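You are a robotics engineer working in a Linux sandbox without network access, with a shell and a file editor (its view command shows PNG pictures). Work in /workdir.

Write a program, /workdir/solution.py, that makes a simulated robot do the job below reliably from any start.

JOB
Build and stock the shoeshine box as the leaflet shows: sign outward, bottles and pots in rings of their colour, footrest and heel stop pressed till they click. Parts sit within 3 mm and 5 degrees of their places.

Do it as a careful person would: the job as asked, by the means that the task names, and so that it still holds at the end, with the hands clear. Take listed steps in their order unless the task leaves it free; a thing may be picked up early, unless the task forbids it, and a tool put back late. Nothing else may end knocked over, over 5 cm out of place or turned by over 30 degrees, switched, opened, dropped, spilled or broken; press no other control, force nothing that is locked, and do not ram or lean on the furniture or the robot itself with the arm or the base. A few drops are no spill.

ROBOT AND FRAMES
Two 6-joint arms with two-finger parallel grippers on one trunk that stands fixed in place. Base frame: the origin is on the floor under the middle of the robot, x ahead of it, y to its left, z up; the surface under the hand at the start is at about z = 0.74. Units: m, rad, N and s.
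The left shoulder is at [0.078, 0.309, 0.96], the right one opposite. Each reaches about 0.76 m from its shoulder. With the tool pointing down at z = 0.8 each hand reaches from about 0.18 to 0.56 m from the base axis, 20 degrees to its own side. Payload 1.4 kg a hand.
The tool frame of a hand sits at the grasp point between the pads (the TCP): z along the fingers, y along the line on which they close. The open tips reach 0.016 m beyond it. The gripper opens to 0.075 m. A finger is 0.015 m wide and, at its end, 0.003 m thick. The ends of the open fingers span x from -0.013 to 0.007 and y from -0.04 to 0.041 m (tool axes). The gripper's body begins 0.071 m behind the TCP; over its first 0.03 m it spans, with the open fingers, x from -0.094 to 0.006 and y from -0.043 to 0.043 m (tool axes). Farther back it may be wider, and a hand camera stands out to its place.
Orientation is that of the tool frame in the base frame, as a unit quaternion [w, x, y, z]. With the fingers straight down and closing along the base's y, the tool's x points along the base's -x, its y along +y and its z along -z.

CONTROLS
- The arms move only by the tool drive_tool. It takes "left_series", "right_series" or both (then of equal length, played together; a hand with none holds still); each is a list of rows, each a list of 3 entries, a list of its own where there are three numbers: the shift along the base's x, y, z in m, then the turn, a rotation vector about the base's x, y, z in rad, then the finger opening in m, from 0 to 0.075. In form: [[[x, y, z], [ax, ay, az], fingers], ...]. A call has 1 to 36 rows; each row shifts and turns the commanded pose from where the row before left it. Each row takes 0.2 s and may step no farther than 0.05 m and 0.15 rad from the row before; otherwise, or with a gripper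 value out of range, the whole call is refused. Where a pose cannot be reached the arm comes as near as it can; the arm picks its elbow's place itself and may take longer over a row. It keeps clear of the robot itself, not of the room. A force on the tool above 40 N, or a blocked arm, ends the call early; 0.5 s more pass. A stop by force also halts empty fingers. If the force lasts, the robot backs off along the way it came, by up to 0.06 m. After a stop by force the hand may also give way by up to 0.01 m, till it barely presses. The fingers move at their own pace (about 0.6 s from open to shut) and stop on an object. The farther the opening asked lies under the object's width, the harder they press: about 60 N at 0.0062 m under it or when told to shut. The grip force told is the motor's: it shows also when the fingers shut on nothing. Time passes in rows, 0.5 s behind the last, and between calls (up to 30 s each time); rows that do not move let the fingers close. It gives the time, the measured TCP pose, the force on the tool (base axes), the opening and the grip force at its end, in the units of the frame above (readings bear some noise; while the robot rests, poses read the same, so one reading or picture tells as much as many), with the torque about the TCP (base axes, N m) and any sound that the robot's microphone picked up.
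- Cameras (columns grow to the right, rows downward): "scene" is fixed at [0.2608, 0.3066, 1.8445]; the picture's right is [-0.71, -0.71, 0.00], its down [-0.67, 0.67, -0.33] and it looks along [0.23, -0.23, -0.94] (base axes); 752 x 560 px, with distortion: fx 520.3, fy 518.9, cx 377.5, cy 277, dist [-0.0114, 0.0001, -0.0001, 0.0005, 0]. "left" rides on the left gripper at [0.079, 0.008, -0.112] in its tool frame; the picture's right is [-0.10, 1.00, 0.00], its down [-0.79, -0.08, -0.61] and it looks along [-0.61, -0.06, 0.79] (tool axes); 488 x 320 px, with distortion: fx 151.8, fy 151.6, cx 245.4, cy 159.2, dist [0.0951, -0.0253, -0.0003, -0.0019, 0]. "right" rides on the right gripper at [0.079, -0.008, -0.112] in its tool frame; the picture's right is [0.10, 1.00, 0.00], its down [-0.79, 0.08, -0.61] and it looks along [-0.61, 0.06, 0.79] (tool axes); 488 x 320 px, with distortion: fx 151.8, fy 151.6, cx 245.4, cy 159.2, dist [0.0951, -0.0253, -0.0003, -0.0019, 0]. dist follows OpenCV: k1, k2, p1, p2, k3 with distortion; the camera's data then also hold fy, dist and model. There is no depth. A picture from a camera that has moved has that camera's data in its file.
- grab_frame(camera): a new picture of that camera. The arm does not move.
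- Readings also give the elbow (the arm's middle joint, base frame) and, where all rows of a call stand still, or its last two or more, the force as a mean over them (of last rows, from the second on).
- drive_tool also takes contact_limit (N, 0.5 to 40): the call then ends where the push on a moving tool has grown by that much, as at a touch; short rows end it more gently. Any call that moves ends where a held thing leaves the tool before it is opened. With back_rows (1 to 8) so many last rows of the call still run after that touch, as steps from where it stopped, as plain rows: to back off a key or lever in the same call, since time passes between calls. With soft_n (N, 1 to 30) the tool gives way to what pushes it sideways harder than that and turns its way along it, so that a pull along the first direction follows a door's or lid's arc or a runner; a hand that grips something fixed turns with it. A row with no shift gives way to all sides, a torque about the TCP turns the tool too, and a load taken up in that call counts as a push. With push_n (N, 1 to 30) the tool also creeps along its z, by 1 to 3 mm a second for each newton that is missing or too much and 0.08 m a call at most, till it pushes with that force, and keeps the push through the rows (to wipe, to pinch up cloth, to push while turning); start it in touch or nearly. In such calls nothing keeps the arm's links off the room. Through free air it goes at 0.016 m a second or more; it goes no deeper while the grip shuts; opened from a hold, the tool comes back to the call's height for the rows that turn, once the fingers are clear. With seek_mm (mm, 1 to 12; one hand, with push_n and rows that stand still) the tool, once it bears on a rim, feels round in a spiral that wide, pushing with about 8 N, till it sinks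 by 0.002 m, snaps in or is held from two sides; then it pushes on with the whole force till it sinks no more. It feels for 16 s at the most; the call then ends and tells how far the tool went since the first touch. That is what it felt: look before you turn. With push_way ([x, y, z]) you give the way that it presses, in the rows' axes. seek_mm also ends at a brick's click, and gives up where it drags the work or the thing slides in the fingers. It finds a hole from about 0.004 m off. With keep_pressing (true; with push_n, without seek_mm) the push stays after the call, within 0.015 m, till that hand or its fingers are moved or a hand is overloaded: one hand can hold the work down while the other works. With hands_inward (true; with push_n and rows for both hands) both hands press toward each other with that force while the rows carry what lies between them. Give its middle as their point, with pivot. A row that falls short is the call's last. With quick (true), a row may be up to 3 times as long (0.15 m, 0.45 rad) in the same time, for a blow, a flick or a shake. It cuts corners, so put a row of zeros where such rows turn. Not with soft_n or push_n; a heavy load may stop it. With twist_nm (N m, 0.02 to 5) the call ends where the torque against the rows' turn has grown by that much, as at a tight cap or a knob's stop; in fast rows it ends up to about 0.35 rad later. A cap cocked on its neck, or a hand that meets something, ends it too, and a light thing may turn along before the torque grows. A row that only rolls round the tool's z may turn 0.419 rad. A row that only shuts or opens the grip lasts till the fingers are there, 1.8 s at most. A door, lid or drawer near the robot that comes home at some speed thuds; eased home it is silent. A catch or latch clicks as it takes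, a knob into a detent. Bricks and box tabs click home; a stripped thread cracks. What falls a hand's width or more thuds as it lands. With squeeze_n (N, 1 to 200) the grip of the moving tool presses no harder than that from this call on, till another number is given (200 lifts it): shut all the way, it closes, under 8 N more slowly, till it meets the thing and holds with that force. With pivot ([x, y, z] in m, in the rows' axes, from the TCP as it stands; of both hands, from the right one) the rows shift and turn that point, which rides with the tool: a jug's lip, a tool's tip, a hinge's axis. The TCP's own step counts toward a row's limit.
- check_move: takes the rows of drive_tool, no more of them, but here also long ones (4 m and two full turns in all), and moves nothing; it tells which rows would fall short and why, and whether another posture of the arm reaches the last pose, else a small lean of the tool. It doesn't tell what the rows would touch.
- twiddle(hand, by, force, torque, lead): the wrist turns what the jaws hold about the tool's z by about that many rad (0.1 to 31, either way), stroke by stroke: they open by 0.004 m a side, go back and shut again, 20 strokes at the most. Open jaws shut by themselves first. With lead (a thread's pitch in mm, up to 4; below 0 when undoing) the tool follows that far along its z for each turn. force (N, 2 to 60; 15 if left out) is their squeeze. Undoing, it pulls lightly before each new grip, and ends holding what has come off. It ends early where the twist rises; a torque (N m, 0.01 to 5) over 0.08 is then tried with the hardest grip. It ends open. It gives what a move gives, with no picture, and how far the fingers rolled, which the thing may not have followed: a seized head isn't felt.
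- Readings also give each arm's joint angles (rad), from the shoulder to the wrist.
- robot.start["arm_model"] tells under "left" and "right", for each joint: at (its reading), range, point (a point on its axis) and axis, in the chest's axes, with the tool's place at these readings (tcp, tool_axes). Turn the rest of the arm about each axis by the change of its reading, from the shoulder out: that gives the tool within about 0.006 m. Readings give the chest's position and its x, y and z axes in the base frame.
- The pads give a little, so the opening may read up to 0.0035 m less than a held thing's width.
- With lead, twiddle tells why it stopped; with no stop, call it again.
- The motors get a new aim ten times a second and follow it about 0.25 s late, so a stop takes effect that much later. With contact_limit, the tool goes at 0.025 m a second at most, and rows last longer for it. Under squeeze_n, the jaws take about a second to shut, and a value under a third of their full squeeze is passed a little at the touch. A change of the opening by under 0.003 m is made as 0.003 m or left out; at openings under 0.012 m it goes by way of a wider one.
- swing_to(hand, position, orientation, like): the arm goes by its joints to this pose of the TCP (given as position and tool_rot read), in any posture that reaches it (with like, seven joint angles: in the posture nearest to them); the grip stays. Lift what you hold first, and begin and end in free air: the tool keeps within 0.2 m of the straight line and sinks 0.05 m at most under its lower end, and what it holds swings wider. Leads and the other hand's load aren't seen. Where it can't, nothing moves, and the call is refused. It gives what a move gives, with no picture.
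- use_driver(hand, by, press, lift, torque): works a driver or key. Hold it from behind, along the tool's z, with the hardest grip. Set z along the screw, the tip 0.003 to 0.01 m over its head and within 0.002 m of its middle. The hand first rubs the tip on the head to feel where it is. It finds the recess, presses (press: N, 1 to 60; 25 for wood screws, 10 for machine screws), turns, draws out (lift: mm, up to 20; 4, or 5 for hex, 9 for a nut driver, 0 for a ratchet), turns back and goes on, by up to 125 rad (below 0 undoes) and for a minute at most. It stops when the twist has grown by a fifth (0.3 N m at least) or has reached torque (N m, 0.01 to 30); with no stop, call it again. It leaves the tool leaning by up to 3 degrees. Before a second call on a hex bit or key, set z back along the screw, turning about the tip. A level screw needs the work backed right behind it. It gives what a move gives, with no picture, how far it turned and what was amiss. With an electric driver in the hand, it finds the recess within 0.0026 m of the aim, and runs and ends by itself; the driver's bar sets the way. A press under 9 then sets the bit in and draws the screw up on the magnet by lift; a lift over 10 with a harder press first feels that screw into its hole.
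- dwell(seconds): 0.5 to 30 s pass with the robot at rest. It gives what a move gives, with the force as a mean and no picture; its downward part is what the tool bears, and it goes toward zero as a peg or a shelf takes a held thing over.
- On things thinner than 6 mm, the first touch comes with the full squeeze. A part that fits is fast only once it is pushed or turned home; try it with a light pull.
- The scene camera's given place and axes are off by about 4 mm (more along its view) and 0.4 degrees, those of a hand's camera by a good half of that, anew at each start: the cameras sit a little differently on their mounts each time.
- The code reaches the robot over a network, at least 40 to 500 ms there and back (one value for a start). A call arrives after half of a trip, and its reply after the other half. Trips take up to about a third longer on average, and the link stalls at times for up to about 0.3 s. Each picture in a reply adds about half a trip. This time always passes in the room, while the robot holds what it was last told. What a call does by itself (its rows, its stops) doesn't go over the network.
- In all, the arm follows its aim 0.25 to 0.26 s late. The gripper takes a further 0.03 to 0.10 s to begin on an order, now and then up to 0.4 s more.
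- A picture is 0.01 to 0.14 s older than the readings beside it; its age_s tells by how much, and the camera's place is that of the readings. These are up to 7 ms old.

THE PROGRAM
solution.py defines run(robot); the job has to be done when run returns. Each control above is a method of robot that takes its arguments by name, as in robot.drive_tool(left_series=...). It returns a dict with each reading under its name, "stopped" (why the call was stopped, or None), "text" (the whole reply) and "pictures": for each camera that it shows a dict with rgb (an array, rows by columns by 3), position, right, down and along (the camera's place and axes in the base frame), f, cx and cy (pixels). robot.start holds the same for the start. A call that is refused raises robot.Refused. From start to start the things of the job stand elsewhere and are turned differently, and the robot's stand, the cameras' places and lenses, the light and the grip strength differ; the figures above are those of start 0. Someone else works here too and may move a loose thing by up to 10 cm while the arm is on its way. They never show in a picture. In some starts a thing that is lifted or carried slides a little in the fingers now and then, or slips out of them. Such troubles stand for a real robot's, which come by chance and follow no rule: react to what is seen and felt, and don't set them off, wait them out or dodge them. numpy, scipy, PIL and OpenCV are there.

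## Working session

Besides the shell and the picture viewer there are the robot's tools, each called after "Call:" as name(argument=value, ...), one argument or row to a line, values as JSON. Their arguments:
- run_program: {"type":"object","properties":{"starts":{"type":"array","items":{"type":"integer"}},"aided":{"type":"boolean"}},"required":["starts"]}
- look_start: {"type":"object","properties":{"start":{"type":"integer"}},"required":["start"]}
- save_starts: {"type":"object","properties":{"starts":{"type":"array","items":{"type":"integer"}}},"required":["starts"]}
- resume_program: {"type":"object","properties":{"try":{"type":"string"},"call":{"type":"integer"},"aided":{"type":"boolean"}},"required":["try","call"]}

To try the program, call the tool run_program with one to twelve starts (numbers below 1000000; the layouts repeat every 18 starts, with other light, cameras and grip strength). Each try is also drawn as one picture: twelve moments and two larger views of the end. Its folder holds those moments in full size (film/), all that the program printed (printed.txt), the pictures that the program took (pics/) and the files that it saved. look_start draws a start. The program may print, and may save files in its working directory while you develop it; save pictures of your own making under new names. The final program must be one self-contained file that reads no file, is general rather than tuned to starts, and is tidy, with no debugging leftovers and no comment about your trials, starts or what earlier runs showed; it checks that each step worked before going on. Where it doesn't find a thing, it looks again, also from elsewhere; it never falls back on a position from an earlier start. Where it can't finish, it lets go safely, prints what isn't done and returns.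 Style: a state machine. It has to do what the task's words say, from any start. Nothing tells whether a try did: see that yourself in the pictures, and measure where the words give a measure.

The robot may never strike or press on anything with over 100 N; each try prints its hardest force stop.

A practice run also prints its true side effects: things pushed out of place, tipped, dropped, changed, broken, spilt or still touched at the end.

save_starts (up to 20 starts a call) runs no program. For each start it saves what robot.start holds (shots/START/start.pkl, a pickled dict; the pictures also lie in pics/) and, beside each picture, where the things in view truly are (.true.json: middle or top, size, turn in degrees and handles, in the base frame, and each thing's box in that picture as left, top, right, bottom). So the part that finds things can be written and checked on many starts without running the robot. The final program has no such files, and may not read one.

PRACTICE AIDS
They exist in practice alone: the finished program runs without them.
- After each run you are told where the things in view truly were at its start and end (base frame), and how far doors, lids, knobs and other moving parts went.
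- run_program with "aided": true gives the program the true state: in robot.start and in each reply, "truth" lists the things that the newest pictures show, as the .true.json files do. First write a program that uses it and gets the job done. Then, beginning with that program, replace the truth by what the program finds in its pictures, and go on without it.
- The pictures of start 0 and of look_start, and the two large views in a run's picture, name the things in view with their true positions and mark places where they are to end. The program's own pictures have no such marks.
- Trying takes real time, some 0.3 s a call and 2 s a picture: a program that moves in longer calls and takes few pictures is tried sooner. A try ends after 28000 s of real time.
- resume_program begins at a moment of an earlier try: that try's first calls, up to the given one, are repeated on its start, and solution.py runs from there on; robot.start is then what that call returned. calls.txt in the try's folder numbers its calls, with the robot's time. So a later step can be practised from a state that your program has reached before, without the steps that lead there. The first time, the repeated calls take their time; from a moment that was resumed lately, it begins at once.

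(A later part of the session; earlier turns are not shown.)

```bash
cd /workdir && cat src/70_planner.py src/80_pilot.py
```

```text
# ---------------------------------------------------------------------------- planning

CELL = 2 * MM
MAP_CORNER, MAP_SIZE = np.array([-0.2, -0.9], np.float32), (660, 950)
MARGINS = np.array([0, 2, 4, 8, 14, 24]) * MM
TIGHTNESS = np.array([np.inf, 12.0, 5.0, 2.0, 0.7, 0.2, 0.0])
TRUNK = [cuboid((-190, 160), (-450, 450), (700, 855)), drum(50, (-20, 0, 855), (-20, 0, 1900)),
         *[drum(55, (60, y, 855), (60, y, 1000)) for y in (-300, 300)]]
PICK_PLAY, PLACE_PLAY = 20 * MM, 8 * MM
HOVER = 12 * MM
HOP_COST = 9.0


class Relief:
    """The heights of all obstacles over the table, widened by each of the margins."""

    def __init__(self, world, *but):
        heights = np.full(MAP_SIZE, 2.0, np.float32)
        (_, right), (far, left) = self._cells(world.table + [(0, 0), (0, 0.05)])
        heights[:far, right:left] = TABLE_Z
        for solids, place in [(TRUNK, np.eye(4)), *world.bodies(*but)]:
            for solid in solids:
                self._stamp(heights, solid, place)
        self.levels = [heights]
        for step in np.diff(MARGINS):
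            disc = cv2.getStructuringElement(cv2.MORPH_ELLIPSE, (2 * round(step / CELL) + 1,) * 2)
            self.levels.append(cv2.dilate(self.levels[-1], disc))

    @staticmethod
    def _cells(points):
        cells = ((points[..., :2] - MAP_CORNER) / CELL + 0.5).astype(np.int32)
        return np.clip(cells, 0, np.array(MAP_SIZE, np.int32) - 1)

    def _stamp(self, heights, solid, place):
        corners = apply(place, solid.corners)
        cells = self._cells(corners)
        mask = np.zeros(np.ptp(cells, axis=0) + 1, np.uint8)
        cv2.fillConvexPoly(mask, cv2.convexHull((cells - cells.min(axis=0))[:, ::-1].copy()), 1)
        cells = np.argwhere(mask) + cells.min(axis=0)
        planes = solid.planes @ inverse(place)
        planes = planes[planes[:, 2] > 0.3]
        tops = -((cells * CELL + MAP_CORNER) @ planes[:, :2].T + planes[:, 3]) / planes[:, 2]
        np.maximum.at(heights, tuple(cells.T), tops.min(axis=1, initial=corners[:, 2].max()))

    def depth(self, points, level=-1):
        """How far the points lie under the tops of the widened obstacles."""
        cells = self._cells(points)
        return self.levels[level][cells[..., 0], cells[..., 1]] - points[..., 2]

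    def tightness(self, clouds):
        """For each cloud of points a cost that grows as it comes closer to an obstacle."""
        kept = np.full(len(clouds), len(MARGINS))
        owners, chosen = np.nonzero(self.depth(clouds) > -0.5 * MM)
        points = clouds[owners, chosen]
        for level in reversed(range(len(MARGINS))):
            hit = self.depth(points, level) > -0.5 * MM
            owners, points = owners[hit], points[hit]
            kept[owners] = level
        return TIGHTNESS[kept]


def strain(arm, angles):
    """A cost for postures near the limits, where the arm is hard to steer."""
    leeway = arm.leeway(angles)
    cost = (3 * np.exp(-np.maximum(leeway, 0) / 0.08) + 0.3 * angles[..., 4] ** 2
            + 20 * np.minimum(angles[..., 2] + 0.7, 0) ** 2 + 0.15 * angles[..., 5] ** 2)
    return np.where(leeway > 0.025, cost, np.inf)


@dataclasses.dataclass
class Spot:
    """A place for a part, and how far the part has to slide straight up to leave it."""

    pose: np.ndarray
    depth: float = 0.0


@dataclasses.dataclass
class Hop:
    """One arm takes a part by a grasp and brings it to a spot."""

    arm: Arm
    tool: np.ndarray
    width: float
    spot: Spot
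    symmetry: np.ndarray
    final: bool
    cost: float


def stances(arm, kind, grasps, spot, relief, play):
    """For each grasp the least cost of holding a part at a spot, and the symmetry that has it."""
    tools = spot.pose @ kind.symmetries[:, None] @ grasps["tool"]
    angles = arm.solve(tools)
    above = arm.solve(shifted(tools, (spot.depth + HOVER) * EZ))
    cost = np.maximum(strain(arm, angles), strain(arm, above))
    for width in np.unique(grasps["width"]):
        chosen = np.isfinite(cost) & (grasps["width"] == width)
        if chosen.any():
            cost[chosen] += (relief.tightness(arm.points(angles[chosen], width + play))
                             + np.where(arm.self_clearance(angles[chosen]) < 0.085, np.inf, 0))
    return cost.min(axis=0), cost.argmin(axis=0)


def free_spots(world, kind, relief, count=30):
    """Places spread over the table where a part can be set down for a new grasp."""
    rest = kind.rests[0]
    rest = shifted(rest, -apply(rest, kind.shape.middle)[0] * (1, 1, 0))
    footprint = apply(rest, kind.shape.skin) * (1, 1, 0)
    centres = grid(np.arange(0.24, 0.6, 0.02), np.arange(-0.42, 0.6, 0.02), [TABLE_Z])
    spots = []
    for yaw in np.arange(12 if kind.folds < ROUND else 1) * 30 * DEG:
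        points = centres[:, None] + apply(turned(EZ, yaw), footprint)
        free = centres[((relief.depth(points) < MM) & world.over_table(points, 0.03)).all(axis=1)]
        apart = 1 - norm(free - (0.4, 0, TABLE_Z))
        for _ in range(min(len(free), count if kind.folds == ROUND else count // 3)):
            centre = free[np.argmax(apart)]
            apart = np.minimum(apart, norm(free - centre))
            spots.append(Spot(pose(centre) @ turned(EZ, yaw) @ rest))
    return spots


def plan_hop(world, thing, start, goal, shunned):
    """The first hop of the best way from one spot to another, or None."""
    kind, relief = thing.kind, Relief(world, thing)

    def costs(spot, play):
        found = [stances(arm, kind, kind.grasps, spot, relief, play) for arm in world.arms]
        return [np.array(part) for part in zip(*found)]

    taking, symmetry = costs(start, PICK_PLAY)
    taking = taking + kind.grasps["cost"] + shunned
    spots, holding, onward = [goal], costs(goal, PLACE_PLAY)[0][None], np.zeros(1)
    if (taking + holding).min() > HOP_COST + taking.min() + holding.min():
        spots += free_spots(world, kind, relief)
        holding = np.array([holding[0]] + [costs(spot, PICK_PLAY)[0] for spot in spots[1:]])
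        between = np.array([(each + holding + kind.grasps["cost"]).min(axis=(1, 2))
                            for each in holding]) + HOP_COST
        onward = np.r_[0, between[1:, 0]]
        onward = np.minimum(onward, (between + onward).min(axis=1))
    total = taking + holding + onward[:, None, None]
    spot, arm, grasp = np.unravel_index(np.argmin(total), total.shape)
    thing.dbg=(taking.min(1),holding[0].min(1),taking[arm,grasp],holding[spot,arm,grasp],spot) #DEV
    if not np.isfinite(total.min()):
        return None
    before = kind.symmetries[symmetry[arm, grasp]]
    after = kind.symmetries[costs(spots[spot], PLACE_PLAY)[1][arm, grasp]]
    return Hop(world.arms[arm], before @ kind.grasps["tool"][grasp], kind.grasps["width"][grasp],
               spots[spot], after @ inverse(before), spot == 0, total.min())


# ------------------------------------------------------------------------------ moving

TRAVEL_SPEED, RISING_SPEED, SINKING_SPEED = 0.2, 0.09, 0.06
HEADROOM = 16 * MM
ARMS_APART = 30 * MM
# Postures as (swing toward the other arm in degrees, reach, pitch in degrees).
PARKED = {"left": (-35, 0.22, 5), "right": (0, 0.22, 5)}
LOOKOUTS = {"right": [(55, 0.39, 8), (30, 0.25, 0), (15, 0.46, 15), (0, 0.39, 6)],
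            "left": [(-10, 0.27, 0), (-10, 0.43, 10), (30, 0.46, 15), (38, 0.33, 0)]}


def high_posture(arm, swing, reach, pitch):
    swing = -arm.sign * swing * DEG
    place = arm.stand.local[:3, 3] + (reach * np.cos(swing), reach * np.sin(swing), 0.02)
    return np.clip(arm.solve(hand_pose(place, swing, pitch * DEG)), JOINT_LOW, JOINT_HIGH)


def paced(arm, postures, speed):
    """The way through these postures, resampled to one posture for each row."""
    steps = np.maximum(norm(np.diff(arm.tool(postures)[:, :3, 3], axis=0)) / (ROW_TIME * speed),
                       norm(np.diff(postures, axis=0)) / 0.14)
    way = np.r_[0, np.cumsum(steps)]
    rows = np.linspace(0, way[-1], int(np.ceil(way[-1] - 1e-3)) + 1)[1:]
    return np.transpose([np.interp(rows, way, angles) for angles in postures.T])


class Pilot:
    """Takes the arms from posture to posture, clear of the things and of each other."""

    def __init__(self, world):
        self.world = world

    def other(self, arm):
        return self.world.arms[arm is self.world.arms[0]]

    @staticmethod
    def _cloud(arm, postures):
        points = arm.points(postures, arm.gap)
        if arm.held:
            load = apply(arm.tool(postures) @ arm.held.local, arm.held.shape.skin)
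            points = np.concatenate([points, load], -2)
        return points

    def meets_other(self, arm, postures):
        """For each posture, whether it comes too close to the other arm."""
        other = self.other(arm)
        tree = KDTree(self._cloud(other, other.posture)[::3])
        distances = tree.query(self._cloud(arm, postures)[:, ::5],
                               distance_upper_bound=ARMS_APART)[0]
        return np.isfinite(distances).any(axis=1)

    def _lifts(self, arm, line, relief, level):
        """How far each posture has to be raised to pass over the obstacles, or None."""
        lifts = np.zeros(len(line))
        for _ in range(5):
            raised = arm.raised(line, lifts)
            lacking = relief.depth(self._cloud(arm, raised), level).max(axis=1) + HEADROOM
            if lacking.max() < 3 * MM:
                return lifts if arm.self_clearance(raised[1:-1]).min() > 0.075 else None
            lifts = maximum_filter1d(np.clip(lifts + np.maximum(lacking, 0), 0, 0.3), 3)
            lifts = np.minimum(np.maximum.accumulate(lifts),
                               np.maximum.accumulate(lifts[::-1])[::-1])
        return None

    def route(self, arm, goal, relief):
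        """The rows of a way straight up, across and straight down to a posture, or None."""
        ends = np.array([np.clip(arm.posture, JOINT_LOW, JOINT_HIGH), goal])
        detour = np.r_[high_posture(arm, 15, 0.33, 10)[:5], ends[:, 5].mean()]
        for level, via in itertools.product((5, 4, 3, 2), (ends.mean(axis=0), detour)):
            line = paced(arm, np.array([ends[0], via, goal]), TRAVEL_SPEED / 2)
            line = np.vstack([ends[0], ends[0], line, goal])
            lifts = self._lifts(arm, line, relief, level)
            if lifts is not None:
                up, down = (arm.raised(np.tile(end, (12, 1)), np.linspace(0, lift, 12))
                            for end, lift in zip(ends, lifts[[0, -1]]))
                return np.vstack([paced(arm, up, RISING_SPEED),
                                  paced(arm, arm.raised(line, lifts), TRAVEL_SPEED),
                                  paced(arm, down[::-1], SINKING_SPEED)])
        return None

    def make_room(self, arm, postures):
        if self.meets_other(arm, postures).any():
            self.park(self.other(arm))

    def travel(self, arm, goal, insist=True):
        path = self.route(arm, goal, Relief(self.world, arm.held))
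        if path is None:
            raise Mishap("there is no free way for the " + arm.side + " arm")
        if len(path):
            if insist:
                self.make_room(arm, path)
            arm.follow(path)

    def park(self, arm):
        goal = high_posture(arm, *PARKED[arm.side])
        if norm(goal - arm.posture) > 0.1:
            self.travel(arm, goal, insist=False)

    def glide(self, arm, goal, speed=SINKING_SPEED, free=True):
        """Goes straight to a tool pose nearby."""
        path = np.clip(arm.line(goal, speed), JOINT_LOW, JOINT_HIGH)
        self.make_room(arm, path[-1:])
        arm.follow(path, free)

    def look_around(self, arm, shift=0):
        """Yields views of the table from high up, swung by shift degrees."""
        for swing, reach, pitch in LOOKOUTS[arm.side]:
            self.travel(arm, high_posture(arm, swing + shift, reach, pitch))
            yield self.world.look(arm)
        self.park(arm)
        yield self.world.look(arm)

    def _vantages(self, arm, target, worth, relief):
        """Free postures whose camera points at the target, the most promising first."""
        aims = grid(np.arange(-180, 180, 15), np.arange(-10, 61, 10), (-35, 0, 35), (4, 18),
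                    (0.15, 0.19, 0.24, 0.3, 0.38))
        yaw, pitch, aside, ahead = aims[:, :4].T * DEG
        tools = np.tile(np.eye(4), (len(aims), 1, 1))
        tools[:, :3, :3] = rot(np.outer(yaw, EZ)) @ rot(np.outer(-pitch, EY)) @ FINGERS_DOWN[:3, :3]
        rays = unit(np.c_[-np.tan(ahead), np.tan(aside), np.ones(len(aims))]) * aims[:, 4:]
        tools[:, :3, 3] = target - apply(tools, (arm.camera.local[:3, 3] + rays)[:, None])[:, 0]
        postures = arm.solve(tools)
        eyes = (tools @ arm.camera.local)[:, :3, 3]
        value = (worth(eyes) * (arm.leeway(postures) > 0.08) * (arm.self_clearance(postures) > 0.09)
                 / (1 + 0.06 * norm(postures - arm.posture) + 0.1 * abs(aside)))
        best = np.argsort(-value)[:min(900, np.count_nonzero(value > 0))]
        best = best[relief.depth(arm.points(postures[best], arm.gap)).max(axis=1) < -HEADROOM]
        best = best[~self.meets_other(arm, postures[best])][:80]
        return zip(value[best], eyes[best], postures[best])

    def watch(self, arms, thing, points, worth):
        """Brings one of the arms to where its camera sees these points of a thing best."""
        relief, points = Relief(self.world), apply(thing.pose, points)
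        options = []
        for arm in arms:
            bodies = self.world.bodies() + self.other(arm).bodies()
            for value, eye, posture in self._vantages(arm, points.mean(axis=0), worth, relief):
                seen = in_sight(eye, points + 4 * MM * unit(eye - points), bodies, 0)
                options.append((value * seen.mean(), arm, posture))
        for value, arm, posture in sorted(options, key=lambda option: -option[0])[:12]:
            path = self.route(arm, posture, relief)
            if value > 0 and path is not None and not self.meets_other(arm, path).any():
                trace("watch", arm.side, thing.name, posture, value) #DEV
                if len(path):
                    arm.follow(path)
                return self.world.look(arm)
        return None
```

```bash
cd /workdir && cat src/90_job.py dev/rec.py dev/lim.py dev/sm.py dev/p1.py dev/mkw.py dev/ed.py
```

```text
# ----------------------------------------------------------------------- state machine

State = enum.Enum("State", "SURVEY ORIENT CHOOSE FIND PLAN APPROACH GRASP CARRY ALIGN ENTER "
                           "SEAT RELEASE CHECK PRESS RECOVER REVIEW FINISH END")
FRONT_LABEL = grid(np.linspace(-13, 13, 14), [-84], np.linspace(3, BASE_TOP - 3, 3)) * MM
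MOST_SURVEYS, MOST_TAKES, MOST_LANDINGS, MOST_PRESSES = 3, 6, 10, 3
AIM_HEIGHT = 5 * MM
CLICK_FORCES = (14, 22, 30, 34)


class Job:
    """The state machine.  Each state is a method that returns the next state."""

    def __init__(self, robot):
        self.world = World(robot)
        self.pilot = Pilot(self.world)
        self.things = self.world.things
        self.frame = self.things["frame"]
        self.placed = {}
        self.tries = collections.Counter()
        self.step = self.thing = self.hop = self.arm = self.symmetry = None
        self.problem = ""

    def run(self):
        state = State.SURVEY
        while state is not State.END:
            trace("==", state.name, self.thing and self.thing.name) #DEV
            try:
                state = getattr(self, state.name.lower())()
            except (Mishap, self.world.robot.Refused) as mishap:
                self.problem = str(mishap)
                trace("mishap", self.problem) #DEV
                state = State.RECOVER if self._may("recover", 40) else State.END
        undone = [step.name for step in STEPS if step not in self.placed]
        print(f"Not done: {', '.join(undone)} ({self.problem})." if undone
              else "The box is built and stocked.")

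    def _may(self, what, most):
        self.tries[what] += 1
        return self.tries[what] <= most

    def _give_up(self, problem):
        self.problem = problem
        return State.FINISH

    def _seat_of(self, step):
        """Where a part belongs, going by the part that guides it."""
        guide = next((each.seat for each in STEPS if each.name == step.guide), np.eye(4))
        return self.things[step.guide].pose @ inverse(guide) @ step.seat

    def _off_seat(self, step, thing):
        """The shift and the turn that would bring a part onto its seat."""
        seats = self._seat_of(step) @ thing.kind.symmetries
        twists = np.array([twist_between(thing.pose, seat) for seat in seats])
        twist = twists[np.argmin(norm(twists[:, 3:]))]
        return twist * (1, 1, 1, 1, 1, thing.kind.folds < ROUND)

    def _sits(self, step, thing):
        off = self._off_seat(step, thing)
        return not thing.lost and norm(off[:3]) < 2.5 * MM and norm(off[3:]) < 4 * DEG

    def _target(self):
        return self._seat_of(self.step) if self.hop.final else self.hop.spot.pose

    def _tool_over(self, height):
        """The tool pose that holds the part this high over its target."""
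        return shifted(self._target(), height * EZ) @ self.symmetry @ inverse(self.thing.local)

    def _height(self):
        return (self.thing.pose @ inverse(self.symmetry))[2, 3] - self._target()[2, 3]

    def _all_in_sight(self):
        """Looks for lost things in the views at hand, and tells whether none stays lost."""
        return all([self.world.find_again(thing) for thing in self.world.known() if thing.lost])

    def survey(self):
        """Looks over the table with both hands and finds everything on it."""
        self.world.forget()
        self.pilot.park(self.world.arms[0])
        for arm in reversed(self.world.arms):
            list(self.pilot.look_around(arm, 6 * self.tries["survey"]))
        self.world.look()
        missing = self.world.find_all()
        trace("survey", missing, self.world.agreement()) #DEV
        if self._may("survey", MOST_SURVEYS - 1) and (missing or self.world.agreement() < 0.9):
            return State.SURVEY
        return self._give_up("the frame was not found") if "frame" in missing else State.ORIENT

    def orient(self):
        """Finds the side of the frame that carries the FRONT label."""
        if self.frame.pose[:3, 1] @ (self.frame.pose[:3, 3] - self.world.arms[0].stand.local[:3, 3]) < 0:
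            self.world.turn_round(self.frame)
        label, outward = apply(self.frame.pose, FRONT_LABEL).mean(axis=0), -self.frame.pose[:3, 1]
        self.pilot.watch(self.world.arms, self.frame, FRONT_LABEL,
                         lambda eyes: (eyes - label) @ outward / norm(eyes - label) ** 2.5)
        share, pixels = self.world.evidence(self.frame, FRONT_LABEL, -EY, "label")
        trace("label", share, pixels) #DEV
        if share < 0.1:
            self.world.turn_round(self.frame)
        cheat(self) #DEV
        return State.CHOOSE

    def choose(self):
        """Takes up the first step of the leaflet that is not done."""
        self.step = next((step for step in STEPS if step not in self.placed), None)
        if self.step is None:
            return State.REVIEW
        self.thing = self.things[self.step.name]
        if not self._may(self.step, MOST_TAKES):
            return self._give_up(self.problem or f"the {self.thing.name} would not go in")
        return State.PLAN if self.thing.known and self._all_in_sight() else State.FIND

    def find(self):
        """Looks for what is missing, from one place after the other."""
        wanted = [thing for thing in self.things.values() if thing.lost]
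        wanted += [self.thing] * (not self.thing.known and self.thing not in wanted)
        arms = sorted(self.world.arms, key=lambda arm: arm is not self.arm)
        views = itertools.chain(map(self.world.look, [None, *arms]),
                                *[self.pilot.look_around(arm, 4 * self.tries[self.step] - 4)
                                  for arm in arms])
        for _ in views:
            wanted = [thing for thing in wanted if not self.world.find_again(thing)]
            if not wanted:
                return State.PLAN
        self.problem = f"the {wanted[0].name} was not found"
        for thing in wanted:
            thing.known, thing.misses = False, 0
        return State.PLAN if self.thing.known and self.frame.known else State.CHOOSE

    def plan(self):
        """Picks the arm, the grasp, and if need be a place to set the part down on the way."""
        goal = Spot(self._seat_of(self.step), self.step.depth * MM)
        self.hop = plan_hop(self.world, self.thing, Spot(self.thing.pose, 6 * MM), goal, 0)
        if self.hop is None:
            return self._give_up(f"the {self.thing.name} is out of reach")
        trace("hop", self.hop.arm.side, self.hop.final, self.hop.cost, self.hop.tool[:3, 3] / MM, np.arctan2(-self.hop.tool[2, 0], -self.hop.tool[2, 2]) / DEG) #DEV
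        self.arm = self.hop.arm
        return State.APPROACH

    def approach(self):
        """Brings the open hand over the part, looks again, and lowers it round the part."""
        arm, thing, planned = self.arm, self.thing, self.thing.pose
        arm.set_fingers(min(FULL_OPENING, self.hop.width + PICK_PLAY))
        grip = thing.pose @ self.hop.tool
        rise = apply(thing.pose, thing.shape.corners)[:, 2].max() - grip[2, 3] + 40 * MM
        self.pilot.travel(arm, arm.raised(arm.solve(grip)[None], [rise])[0])
        if not self.world.confirm(arm, thing) or not self._all_in_sight():
            return State.FIND
        if norm(twist_between(planned, thing.pose) * (1, 1, 1, 0.05, 0.05, 0.05)) > 10 * MM:
            return State.CHOOSE
        grip = arm.solve(thing.pose @ self.hop.tool)
        way = arm.raised(np.tile(grip, (8, 1)), np.linspace(rise - 5 * MM, 10 * MM, 8))
        self.pilot.make_room(arm, way)
        arm.follow(np.vstack([way[0], paced(arm, way, SINKING_SPEED),
                              paced(arm, np.array([way[-1], grip]), SINKING_SPEED / 2)]))
        return State.GRASP

    def grasp(self):
        """Closes the fingers on the part and makes sure that they hold it."""
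        arm, thing = self.arm, self.thing
        for _ in range(3):
            self.world.look(arm)
            goal = thing.pose @ self.hop.tool
            off = twist_between(arm.pose, goal)
            trace("grasp off", off[:3] / MM, off[3:] / DEG) #DEV
            if thing.lost or norm(off[:3]) > 12 * MM:
                raise Mishap(f"the {thing.name} has moved")
            if norm(off[:3]) < 2 * MM or not arm.adjust(goal, goal[:3, 3], tolerances(1.2, 1.5)):
                break
        arm.set_fingers(0)
        trace("gap", arm.gap / MM, self.hop.width / MM) #DEV
        if abs(arm.gap - self.hop.width) > min(5 * MM, 0.7 * self.hop.width):
            arm.set_fingers(min(FULL_OPENING, self.hop.width + PICK_PLAY))
            raise Mishap(f"the fingers missed the {thing.name}")
        self.world.take(arm, thing, self.hop.tool)
        return State.CARRY

    def carry(self):
        """Carries the part to just over its target."""
        arm, thing = self.arm, self.thing
        spot = Spot(self._target(), self.hop.spot.depth)
        grasp = np.array([(inverse(thing.local), self.hop.width, 0)], GRASP)
        cost, symmetry = stances(arm, thing.kind, grasp, spot, Relief(self.world, thing),
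                                 PLACE_PLAY)
        trace("carry cost", cost) #DEV
        self.symmetry = (thing.kind.symmetries[symmetry[0]] if np.isfinite(cost[0])
                         else self.hop.symmetry)
        self.pilot.travel(arm, np.clip(arm.solve(self._tool_over(spot.depth + HOVER)),
                                       JOINT_LOW, JOINT_HIGH))
        self.tries["landing"] = 0
        return State.ALIGN if self.hop.final else State.SEAT

    def _side_view(self):
        """Has the other hand look at the held part from the side."""
        helper, thing = self.pilot.other(self.arm), self.thing
        foot = thing.shape.corners[apply(thing.pose, thing.shape.corners)[:, 2] < thing.middle[2]]
        target = apply(thing.pose, foot).mean(axis=0)
        ray = unit(target - self.arm.camera.pose[:3, 3])
        return self.pilot.watch([helper], thing, foot, lambda eyes: norm(
            np.cross(unit(target - eyes), ray)) / (norm(target - eyes) + thing.shape.radius))

    def _look_at_work(self):
        self.world.look(self.arm)
        if self.tries["side view", self.step]:
            self.world.look(self.pilot.other(self.arm))

    def align(self):
        """Lines the part up with its seat, just over the rim."""
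        arm, thing, depth = self.arm, self.thing, self.hop.spot.depth
        landing = self.tries["landing"]
        self._look_at_work()
        if (landing >= 1 or thing.shape.radius > 0.1) and self._may(("side view", self.step), 1):
            self._side_view()
        length = np.ptp(thing.shape.corners[:, :2], axis=0).max()
        yaw = 20 if thing.kind.folds == ROUND else 0.9 * MM / length / DEG
        weights = tolerances((0.4, 0.4, 2.0), (0.8, 0.8, yaw))
        angle = 2.4 * landing
        probe = 0.55 * np.sqrt(max(0, landing - 1)) * MM * np.array(
            [np.cos(angle), np.sin(angle), 0, 0, 0, 1.5 * np.sin(1.7 * angle) / max(length, 0.1)])
        for _ in range(5):
            aim = arm.lifted(nudged(self._tool_over(depth - MM), probe), AIM_HEIGHT)
            foot = (thing.pose @ inverse(self.symmetry))
            off = twist_between(foot, aim @ inverse(arm.pose) @ foot)
            trace("align off", off[:3] / MM, off[3:] / DEG, report(self)) #DEV
            if norm(off[:2]) > 25 * MM or self.frame.lost:
                raise Mishap("the box has moved")
            if norm(weights @ off) < 1.5 or not arm.adjust(aim, foot[:3, 3], weights):
                break
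            self._look_at_work()
        return State.ENTER

    def enter(self):
        """Lets the part down a little by the shoulder alone, and feels whether it goes in."""
        arm, depth = self.arm, self.hop.spot.depth
        arm.nod(depth - self._height() - 11 * MM)
        self._look_at_work()
        trace("entered", (depth - self._height()) / MM, report(self)) #DEV
        if depth - self._height() > min(3 * MM, 0.6 * depth):
            return State.SEAT
        if not self._may("landing", MOST_LANDINGS):
            return self._give_up(f"the {self.thing.name} would not go in")
        arm.nod(AIM_HEIGHT)
        return State.ALIGN

    def seat(self):
        """Slides the part all the way down, and presses it home where it has to click."""
        arm = self.arm
        if not self.hop.final:
            self.world.look(arm)
        self.pilot.glide(arm, self._tool_over(-2 * MM), 0.04, free=False)
        trace("seat height", self._height() / MM) #DEV
        if self.hop.final and self.step.clicks:
            for force in CLICK_FORCES:
                clicked = arm.press(force, self._target()[:3, 3])
                trace("press", force, clicked, self._height() / MM) #DEV
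                if clicked:
                    break
        elif self._height() > 2 * MM:
            arm.press(5, self._target()[:3, 3])
        self.world.look(arm)
        trace("seated", self._height() / MM, report(self)) #DEV
        return State.RELEASE

    def release(self):
        """Lets go and draws the hand straight up."""
        arm, thing = self.arm, self.thing
        arm.set_fingers(min(FULL_OPENING, self.hop.width + PLACE_PLAY), rows=2)
        self.world.leave(arm, self.frame if self.hop.final else self.world.ground,
                         min(max(self._height(), 0), 6 * MM))
        rise = apply(thing.pose, thing.shape.corners)[:, 2].max() - arm.pose[2, 3] + 35 * MM
        way = arm.raised(np.tile(arm.posture, (8, 1)), np.linspace(0, rise, 8))
        arm.follow(paced(arm, way, SINKING_SPEED))
        self.world.look(arm)
        return State.CHECK if self.hop.final else State.CHOOSE

    def check(self):
        """Sees whether the part sits where it belongs."""
        off = self._off_seat(self.step, self.thing) #DEV
        trace("check", off[:3] / MM, off[3:] / DEG, report(self)) #DEV
        self.placed[self.step] = self.thing
        return State.CHOOSE

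    def recover(self):
        """Takes stock after something unforeseen."""
        arm = self.arm
        if arm and arm.held and not arm.holds(self.hop.width):
            self.world.lose(arm)
        if arm and arm.held:
            return State.CARRY
        return State.CHOOSE if self.frame.known else State.SURVEY

    def review(self):
        return State.FINISH

    def finish(self):
        """Takes both hands clear."""
        for arm in self.world.arms:
            if arm.held:
                arm.set_fingers(min(FULL_OPENING, arm.gap + PLACE_PLAY))
                self.world.leave(arm, self.world.ground, 0)
            self.pilot.park(arm)
        return State.END


def run(robot):
    Job(robot).run()


# ---- dev wrapper
import pickle as _pickle, time as _time, traceback as _tb
_real_run = run
_T = {}
def _fmt(a):
    if isinstance(a, (float, np.floating)): return '%.2f' % a
    if isinstance(a, (np.ndarray, list)) and len(a) and not isinstance(a[0], str): return '[' + ' '.join('%.*f' % (1 if abs(np.asarray(a, float)).max() > 1.5 else 2, x) for x in np.ravel(a)) + ']'
    return str(a)
def trace(*a):
    r = _T['r']; r.put(('trace', {}, dict(n=r.n, a=a[:3]))) if a[0] == '==' else 0; _T['f'].write('%d %.0fs ' % (r.n, r.t) + ' '.join(_fmt(x) for x in a) + '\n'); _T['f'].flush()
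_TN = {'box frame': 'frame', 'well deck': 'deck', 'buffing brush': 'brush', 'round dauber': 'dauber'}
def _true(th):
    c = [t for t in _T['r'].truth if th.name.startswith(_TN.get(t['name'], t['name'].replace(' dye', '').replace(' cream', '')))]
    t = min(c, key=lambda t: norm(t['centre'] - th.middle), default=None)
    return t if t and norm(t['centre'] - th.middle) < 0.03 else None
def report(job):
    g = job.things[job.step.guide]; a, b = _true(job.thing), _true(g)
    sd = np.sqrt(np.diag(job.world.belief.doubt(job.thing.against(g))))[:3] / MM
    f = job.world.views[-1].fits.get(job.thing)
    o = 'sd' + _fmt(sd) + (' fit %.2f' % f.support if f else ' nofit')
    if a and b: o += ' err' + _fmt((job.thing.middle - g.middle - a['centre'] + b['centre']) / MM + 1e-9) + ' tilt %s' % a['tilt']
    return o
def cheat(job):
    t = _true(job.frame)
    if t and job.frame.pose[:2, 0] @ [np.cos(t['yaw'] * DEG), np.sin(t['yaw'] * DEG)] < 0:
        trace('CHEAT flip'); job.world.turn_round(job.frame)
def seen(world, view, arm):
    _T['r'].put(('belief', {}, dict(n=_T['r'].n, cam=view.pose, side=arm and arm.side, things={t.name: t.pose for t in world.known()}, table=world.table,
        arms=[(a.posture, a.gap, a.camera.local, a.errors.copy(), a.band.copy()) for a in world.arms],
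        fits={t.name: (f.pose, f.support, f.fill, f.shown, f.moved) for t, f in view.fits.items() if f})))
    bad = ['%s %s%.2f/%.2f/%.2f' % (t.name, 'moved ' * int(f.moved), f.support, f.fill, f.shown) for t, f in view.fits.items() if f and (f.moved or not f.good and (f.shown > .5 or t.parent in world.arms))]
    if bad: trace('   view', arm and arm.side, ', '.join(bad))
def _enc(a): return ('#arm', a.side) if isinstance(a, Arm) else ('#thing', a.name) if isinstance(a, Thing) else ('#ground', 0) if isinstance(a, Ground) else a
def _wrap(name):
    f = getattr(World, name)
    def g(self, *a, **kw):
        top = not _T.get('depth'); _T['depth'] = _T.get('depth', 0) + 1
        if top: _T['r'].put(('op', {}, dict(name=name, args=[_enc(x) for x in a], kw={k: _enc(x) for k, x in kw.items()})))
        try: return f(self, *a, **kw)
        finally: _T['depth'] -= 1
    setattr(World, name, g)
for _n in 'forget look confirm find_again find_all take leave lose turn_round swap'.split():
    if hasattr(World, _n): _wrap(_n)
class _Rec:
    def __init__(s, robot):
        s._r = robot; s.Refused = robot.Refused; s.start = robot.start; s.truth = robot.start.get('truth', []); s.t = 0
        s.f = open('log.pkl', 'wb'); s.n = 0; s.put(('start', {}, robot.start))
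    def put(s, e):
        if e[0] == 'grab_frame': e = (e[0], e[1], {**e[2], 'n': s.n, 'pictures': {k: {**p, 'rgb': None} for k, p in e[2]['pictures'].items()}})
        _pickle.dump(e, s.f); s.f.flush()
    def __getattr__(s, name):
        def call(**kw):
            r = getattr(s._r, name)(**kw); s.n += 1; s.put((name, kw, r)); s.t = r.get('time_s', s.t)
            if name == 'grab_frame': s.truth = r.get('truth', [])
            else:
                x = [l for l in r['text'].split('\n') if l.strip() and not l.startswith(('left_', 'right_', 'chest', 'time_s', 'left joints', 'right joints', 'stops so far'))]
                if x: trace('   text', ' / '.join(x)[:200])
            if s.t > _T.get('limit', 2500): raise SystemError('dev time limit')
            return r
        return call
def run(robot):
    r = _T['r'] = _Rec(robot); _T['f'] = open('trace.txt', 'w'); t = _time.time(); c = _time.process_time()
    try: _real_run(r)
    except Exception: print(_tb.format_exc()[-900:])
    print('calls', r.n, 'real %.0f cpu %.0f' % (_time.time() - t, _time.process_time() - c))
_T['limit']=1500
# compact summary of traces
import sys,re
for run in sys.argv[1:]:
    print('##',run); cur=None; out=[]
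    for l in open(f'/workdir/runs/{run}/trace.txt'):
        n,t,rest=l.rstrip('\n').split(' ',2); w=rest.split()
        if w[0]=='==':
            if w[1]=='PLAN' and ' '.join(w[2:])!=cur: cur=' '.join(w[2:]); out.append(f'\n{n} {t} {cur}:')
            if w[1] in('FIND','RECOVER','SURVEY','PRESS','REVIEW','FINISH','REGRIP','SHIFT','MEND'): out.append(f'{w[1]}@{n}')
        elif w[0]=='hop': out.append(f'{w[1][0].upper()}{"" if w[2]=="True" else "relay"}({float(w[3]):.0f},{float(w[-1]):.0f}d)')
        elif w[0]=='align': out.append('a') if not re.fullmatch('a+',out[-1]) else out.__setitem__(-1,out[-1]+'a')
        elif w[0]=='entered': out.append(f'e{float(w[1]):.0f}')
        elif w[0]=='seated': out.append(f's{float(w[1]):.0f}')
        elif w[0]=='watch': out.append('W')
        elif w[0]=='check': out.append('c'+re.search(r'\[.*?\]',rest)[0])
        elif w[0] in('mishap','text','press','CHEAT','label','survey','note'): out.append(f'<{n} {rest.strip()[:70]}>')
    print(' '.join(out))
from u import *
import sol as S, os
def world(run):
    L=rlog(run); r=Replay(L); W=S.World(r); f=f'/tmp/w_{run}.pkl'
    if os.path.exists(f):
        P,W.table=pickle.load(open(f,'rb'))
        for n,p in P.items(): W.things[n].local=p; W.things[n].known=True
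        return W
    _,WT=truth_world(S,L)
    for v,rep in replay(S,L,W,r): pass
    print(run,W.find_all(),(W.table-WT.things['deck'].pose[:2,3]).ravel().round(3),np.ravel(W.things['full rack'].ev))
    fr=W.things['frame']
    if fr.pose[:3,0]@WT.things['frame'].pose[:3,0]<0: fr.local=fr.local@S.turned(S.EZ,np.pi)
    pickle.dump(({t.name:t.pose for t in W.known()},W.table),open(f,'wb')); return W
def mock(W):
    out=[]
    for st in S.STEPS:
        t=W.things[st.name]; goal=S.Spot(W.things['frame'].pose@st.seat,st.depth*1e-3); o=st.name[:3]+st.name[-1]
        for k in range(3):
            h=S.plan_hop(W,t,S.Spot(t.pose,0.016 if 'panel' in st.name else 0),goal,0)
            if h is None: o+=' NONE %s %s'%(t.dbg[0].round(),t.dbg[1].round()); break
            o+=' %s%.0f %.0f+%.0f'%(h.arm.side[0].upper(),np.degrees(np.arctan2(-h.tool[2,0],-h.tool[2,2])),t.dbg[2],t.dbg[3])
            t.local=h.spot.pose
            if h.spot is goal: break
        t.local=goal.pose
        if k or h is None or h.cost>THR: out.append(o)
    return '|'.join(out)
THR=5
if __name__=='__main__':
    for run in (sys.argv[1:] or SURV):
        W=world(run); t0=time.time(); print(run[-2:],W.things['frame'].pose[:2,3],mock(W),'%.0fs'%(time.time()-t0))
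from u import *; import sol as S, glob
old={int(r.split('start')[1])%18:r for r in SURV}
for k in map(int,sys.argv[1:]):
    st=pickle.load(open(f'../shots/{k}/start.pkl','rb'))
    if k in old: L=rlog(old[k]); r,W=truth_world(S,L); list(replay(S,L,W,r))
    else:
        st['truth']=[t for f in glob.glob(f'../shots/{k}/pics/*.true.json') for t in json.load(open(f))['things']]; r,W=truth_world(S,[('start',{},st)]); r.next=st
        for a in (None,*W.arms): W.look(a)
    T=W.things; T['rack'].local=T['sign panel'].local@S.pose((0,.04,-.004)); T['rack'].known=True; T['battens'].local=T['deck'].local@S.pose((0,0,-.016)); T['battens'].known=True
    W.find_leaflet(); W.table=T['deck'].local[:2,3]+np.array([(-.14,-.965),(.59,.345)])
    m=W.find_all(); yaw=lambda P,i=0: int(np.degrees(np.arctan2(P[1,i],P[0,i])))
    print(k,m,*[f"{n[:5]} {T[n].middle[:2]} {yaw(T[n].pose,int(n=='heel stop'))}" for n in('frame','long panel','footrest','brush','heel stop')])
    pickle.dump(({t.name:t.pose for t in W.known()},W.table),open(f'worlds/{k}.pkl','wb'))
def edit(f,*pairs):
    f='/workdir/'+f; s=open(f).read()
    for a,b in pairs:
        assert s.count(a)==1,(s.count(a),a)
        s=s.replace(a,b)
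    open(f,'w').write(s)
def between(f,a,b,new):
    """replaces from the start of a up to (not including) b"""
    f='/workdir/'+f; s=open(f).read(); i=s.index(a); j=s.index(b,i+1) if b else len(s); open(f,'w').write(s[:i]+new+s[j:])
```

```bash
cd /workdir && cat dev/u.py | head -130; ls runs | tail -20; ls v | head -80; ls runs/017_start9
```

```text
import pickle, numpy as np, cv2, json, sys, time
np.set_printoptions(precision=2,suppress=True,linewidth=170)
def rlog(r):
    out=[]
    with open(f'/workdir/runs/{r}/log.pkl','rb') as f:
        while True:
            try: out.append(pickle.load(f))
            except Exception: return out
def wr(n,im): cv2.imwrite(f'/workdir/v/{n}.png',np.ascontiguousarray(np.clip(im,0,255).astype(np.uint8)[...,::-1]))
def tile(ims,cols):
    h=max(i.shape[0] for i in ims);w=max(i.shape[1] for i in ims);rows=(len(ims)+cols-1)//cols
    M=np.zeros((rows*h,cols*w,3),np.uint8)
    for k,i in enumerate(ims): M[k//cols*h:k//cols*h+i.shape[0],k%cols*w:k%cols*w+i.shape[1]]=i
    return M
class Stub:
    def __init__(s,start): s.start=start
def moves(L,S):
    """yields (side, chain, q0, cmds, q1, kw, reply) of each drive call"""
    r=Stub(L[0][2]); b=S.Belief(); A={h:S.Arm(r,h,b) for h in('left','right')}
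    for n,kw,rep in L[1:]:
        if n!='drive_tool': continue
        for h,a in A.items():
            q0=a.angles; a.reply=rep; a.angles=a.solve(a._read_tool())
            if h+'_series' in kw:
                C=[a.command]
                for row in kw[h+'_series']: C.append(S.nudged(C[-1],np.r_[row[0],row[1]]))
                a.command=a._read_tool() if rep['stopped'] else C[-1]
                yield h,a,q0,a.solve(np.array(C)),a.angles,kw,rep
TN={'box frame':'frame','well deck':'deck','buffing brush':'brush','round dauber':'dauber','end panel':'end panel','pillar':'pillar'}
def tname(t): return TN.get(t['name'],t['name'].replace(' dye','').replace(' cream',''))
def tpose(S,t): return S.pose(np.array(t['centre'])*(1,1,0)+(0,0,t['foot_top_z'][0]))@S.turned(S.EZ,np.radians(t['yaw']))
class Replay:
    def __init__(s,L): s.start=L[0][2]; s.next=None
    def grab_frame(s,camera): return s.next
def replay(S,L,W,r):
    """yields (view, reply) for each logged picture"""
    for n,kw,rep in L[1:]:
        if n=='drive_tool':
            for a in W.arms:
                if a.side+'_series' in kw: a.note(rep)
        elif n=='grab_frame':
            r.next=rep; yield W.look({a.side:a for a in W.arms}.get(kw['camera'])),rep
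def draw(S,view,things,k=2,box=None,hide=None,robot=False):
    im=cv2.resize(view.rgb.astype(np.uint8),None,fx=k,fy=k,interpolation=cv2.INTER_CUBIC)
    for t in things:
        sh,P=(t.shape,t.pose) if hasattr(t,'shape') else t
        o=S.Outline(sh,view.eye(P)); o.keep(view.shows(o.point,sh,P,view.hiders(sh,P,hide.bodies(t)+view.robot_bodies) if hide else []))
        for u in view.project(S.apply(P,o.point)):
            x,y=np.rint((u+.5)*k-.5).astype(int)
            if 0<=y<im.shape[0] and 0<=x<im.shape[1]: im[y,x]=(0,255,0)
    if robot:
        m=cv2.resize(view.cover(view.robot_bodies).astype(np.uint8),None,fx=k,fy=k,interpolation=0); im[(m-cv2.erode(m,np.ones((3,3))))>0]=(255,0,255)
    if box is not None:
        x0,y0,x1,y1=(np.array(box)*k).astype(int); im=im[max(y0,0):y1,max(x0,0):x1]
    return im[::-1,::-1] if view.size[1]==320 else im
SURV=['006_start0']+[f'014_start{i}' for i in (19,21,22,26,27,29,31,34)]
def truth_world(S,L,cov=None):
    r=Replay(L); W=S.World(r); T={}
    for n,kw,rep in L:
        for t in rep.get('truth',[]): T[(tname(t),)+(tuple(t['centre']) if tname(t) in('dauber','end panel','pillar') else ())]=t
    for k,t in T.items():
        th=[x for x in W.things.values() if x.name.startswith(k[0]) and not x.known][0]
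        th.reset(W.ground,tpose(S,t),S.spread((.3,.3,.1),(.02,.02,.3)) if cov is None else cov); th.known=True; th.true=tpose(S,t)
    return r,W
def ortho(S,view,P,x0,x1,y0,y1,res,tick=10):
    xs=np.arange(x0,x1,res);ys=np.arange(y1,y0,-res); X=np.stack([*np.meshgrid(xs,ys),np.zeros((len(ys),len(xs)))],-1)*1e-3
    im=np.clip(S.sample(view.rgb,view.project(S.apply(P,X)),cv2.INTER_CUBIC),0,255).astype(np.uint8).copy()
    for x in np.arange(np.ceil(x0/tick)*tick,x1,tick):
        for y in np.arange(np.ceil(y0/tick)*tick,y1,tick):
            big=x%(5*tick)==0 and y%(5*tick)==0
            cv2.circle(im,(int(round((x-x0)/res)),int(round((y1-y)/res))),2 if x==y==0 else int(big),(255,0,0) if big else (0,255,0),-1)
    return im
def tw(S,run):
    L=rlog(run); r,W=truth_world(S,L)
    for v,rep in replay(S,L,W,r): pass
    return W
def load(run):
    """log with pictures loaded lazily"""
    L=rlog(run); 
    import glob,os
    F=sorted(glob.glob(f'/workdir/runs/{run}/pics/*.png'),key=lambda f:int(os.path.basename(f).split('_')[0])); F=[f for f in F if '/000_' not in f]
    for e,f in zip([e for e in L if e[0]=='grab_frame'],F): e[2]['file']=f; assert e[1]['camera'] in os.path.basename(f)
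    return L
def pic(rep,cam):
    p=rep['pictures'][cam]
    if p['rgb'] is None: p={**p,'rgb':cv2.imread(rep['file'])[...,::-1]}
    return p
class VP:
    def __init__(s,P): s.local=P
def bview(S,L,n):
    """(view, belief, reply) of the picture of call n as logged"""
    kw,rep=[(e[1],e[2]) for e in L if e[0]=='grab_frame' and e[2]['n']==n][0]
    b=[e[2] for e in L if e[0]=='belief' and e[2]['n']==n][0]
    return S.View(pic(rep,kw['camera']),VP(b['cam']),n),b,rep
_CAT={}
def cat(S):
    if not _CAT: _CAT.update(S.catalogue())
    return _CAT
class Feed:
    def __init__(s,L): s.start=L[0][2]; s.g=iter([e for e in L if e[0]=='grab_frame']); s.n=0; s.truth=[]
    def grab_frame(s,camera):
        _,kw,rep=next(s.g); assert kw['camera']==camera; s.n=rep['n']; s.truth=rep.get('truth',[]); return {**rep,'pictures':{camera:pic(rep,camera)}}
def ops(S,L):
    """replays the world operations; yields (W, feed, state, thing, op name)"""
    r=Feed(L); W=S.World(r); st=(None,None); A={a.side:a for a in W.arms}
    dec=lambda a: {'#arm':lambda:A[a[1]],'#thing':lambda:W.things[a[1]],'#ground':lambda:W.ground}[a[0]]() if isinstance(a,tuple) and a and isinstance(a[0],str) and a[0][0]=='#' else a
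    for n,kw,rep in L[1:]:
        if n=='drive_tool':
            for a in W.arms:
                if a.side+'_series' in kw: a.note(rep)
        elif n=='trace': st=rep['a'][1:]
        elif n=='op':
            try: getattr(W,rep['name'])(*map(dec,rep['args']),**{k:dec(x) for k,x in rep['kw'].items()})
            except StopIteration: return
            yield W,r,st[0],st[1],rep['name']
def true_of(S,truth,th):
    c=[t for t in truth if th.name.startswith(tname(t))]; t=min(c,key=lambda t:S.norm(t['centre']-th.middle),default=None)
    return t if t and S.norm(t['centre']-th.middle)<0.03 else None
012_start18
013_start18
014_start19
014_start20
014_start21
014_start22
014_start23
014_start25
014_start26
014_start27
014_start29
014_start31
014_start33
014_start34
015_start2
016_start0
017_start0
017_start1
017_start3
017_start9
a.png
all0.png
all1.png
all2.png
b.png
c.png
d.png
leaf.png
ov.png
calls.txt
film
film.png
log.pkl
pics
printed.txt
solution.py
trace.txt
```

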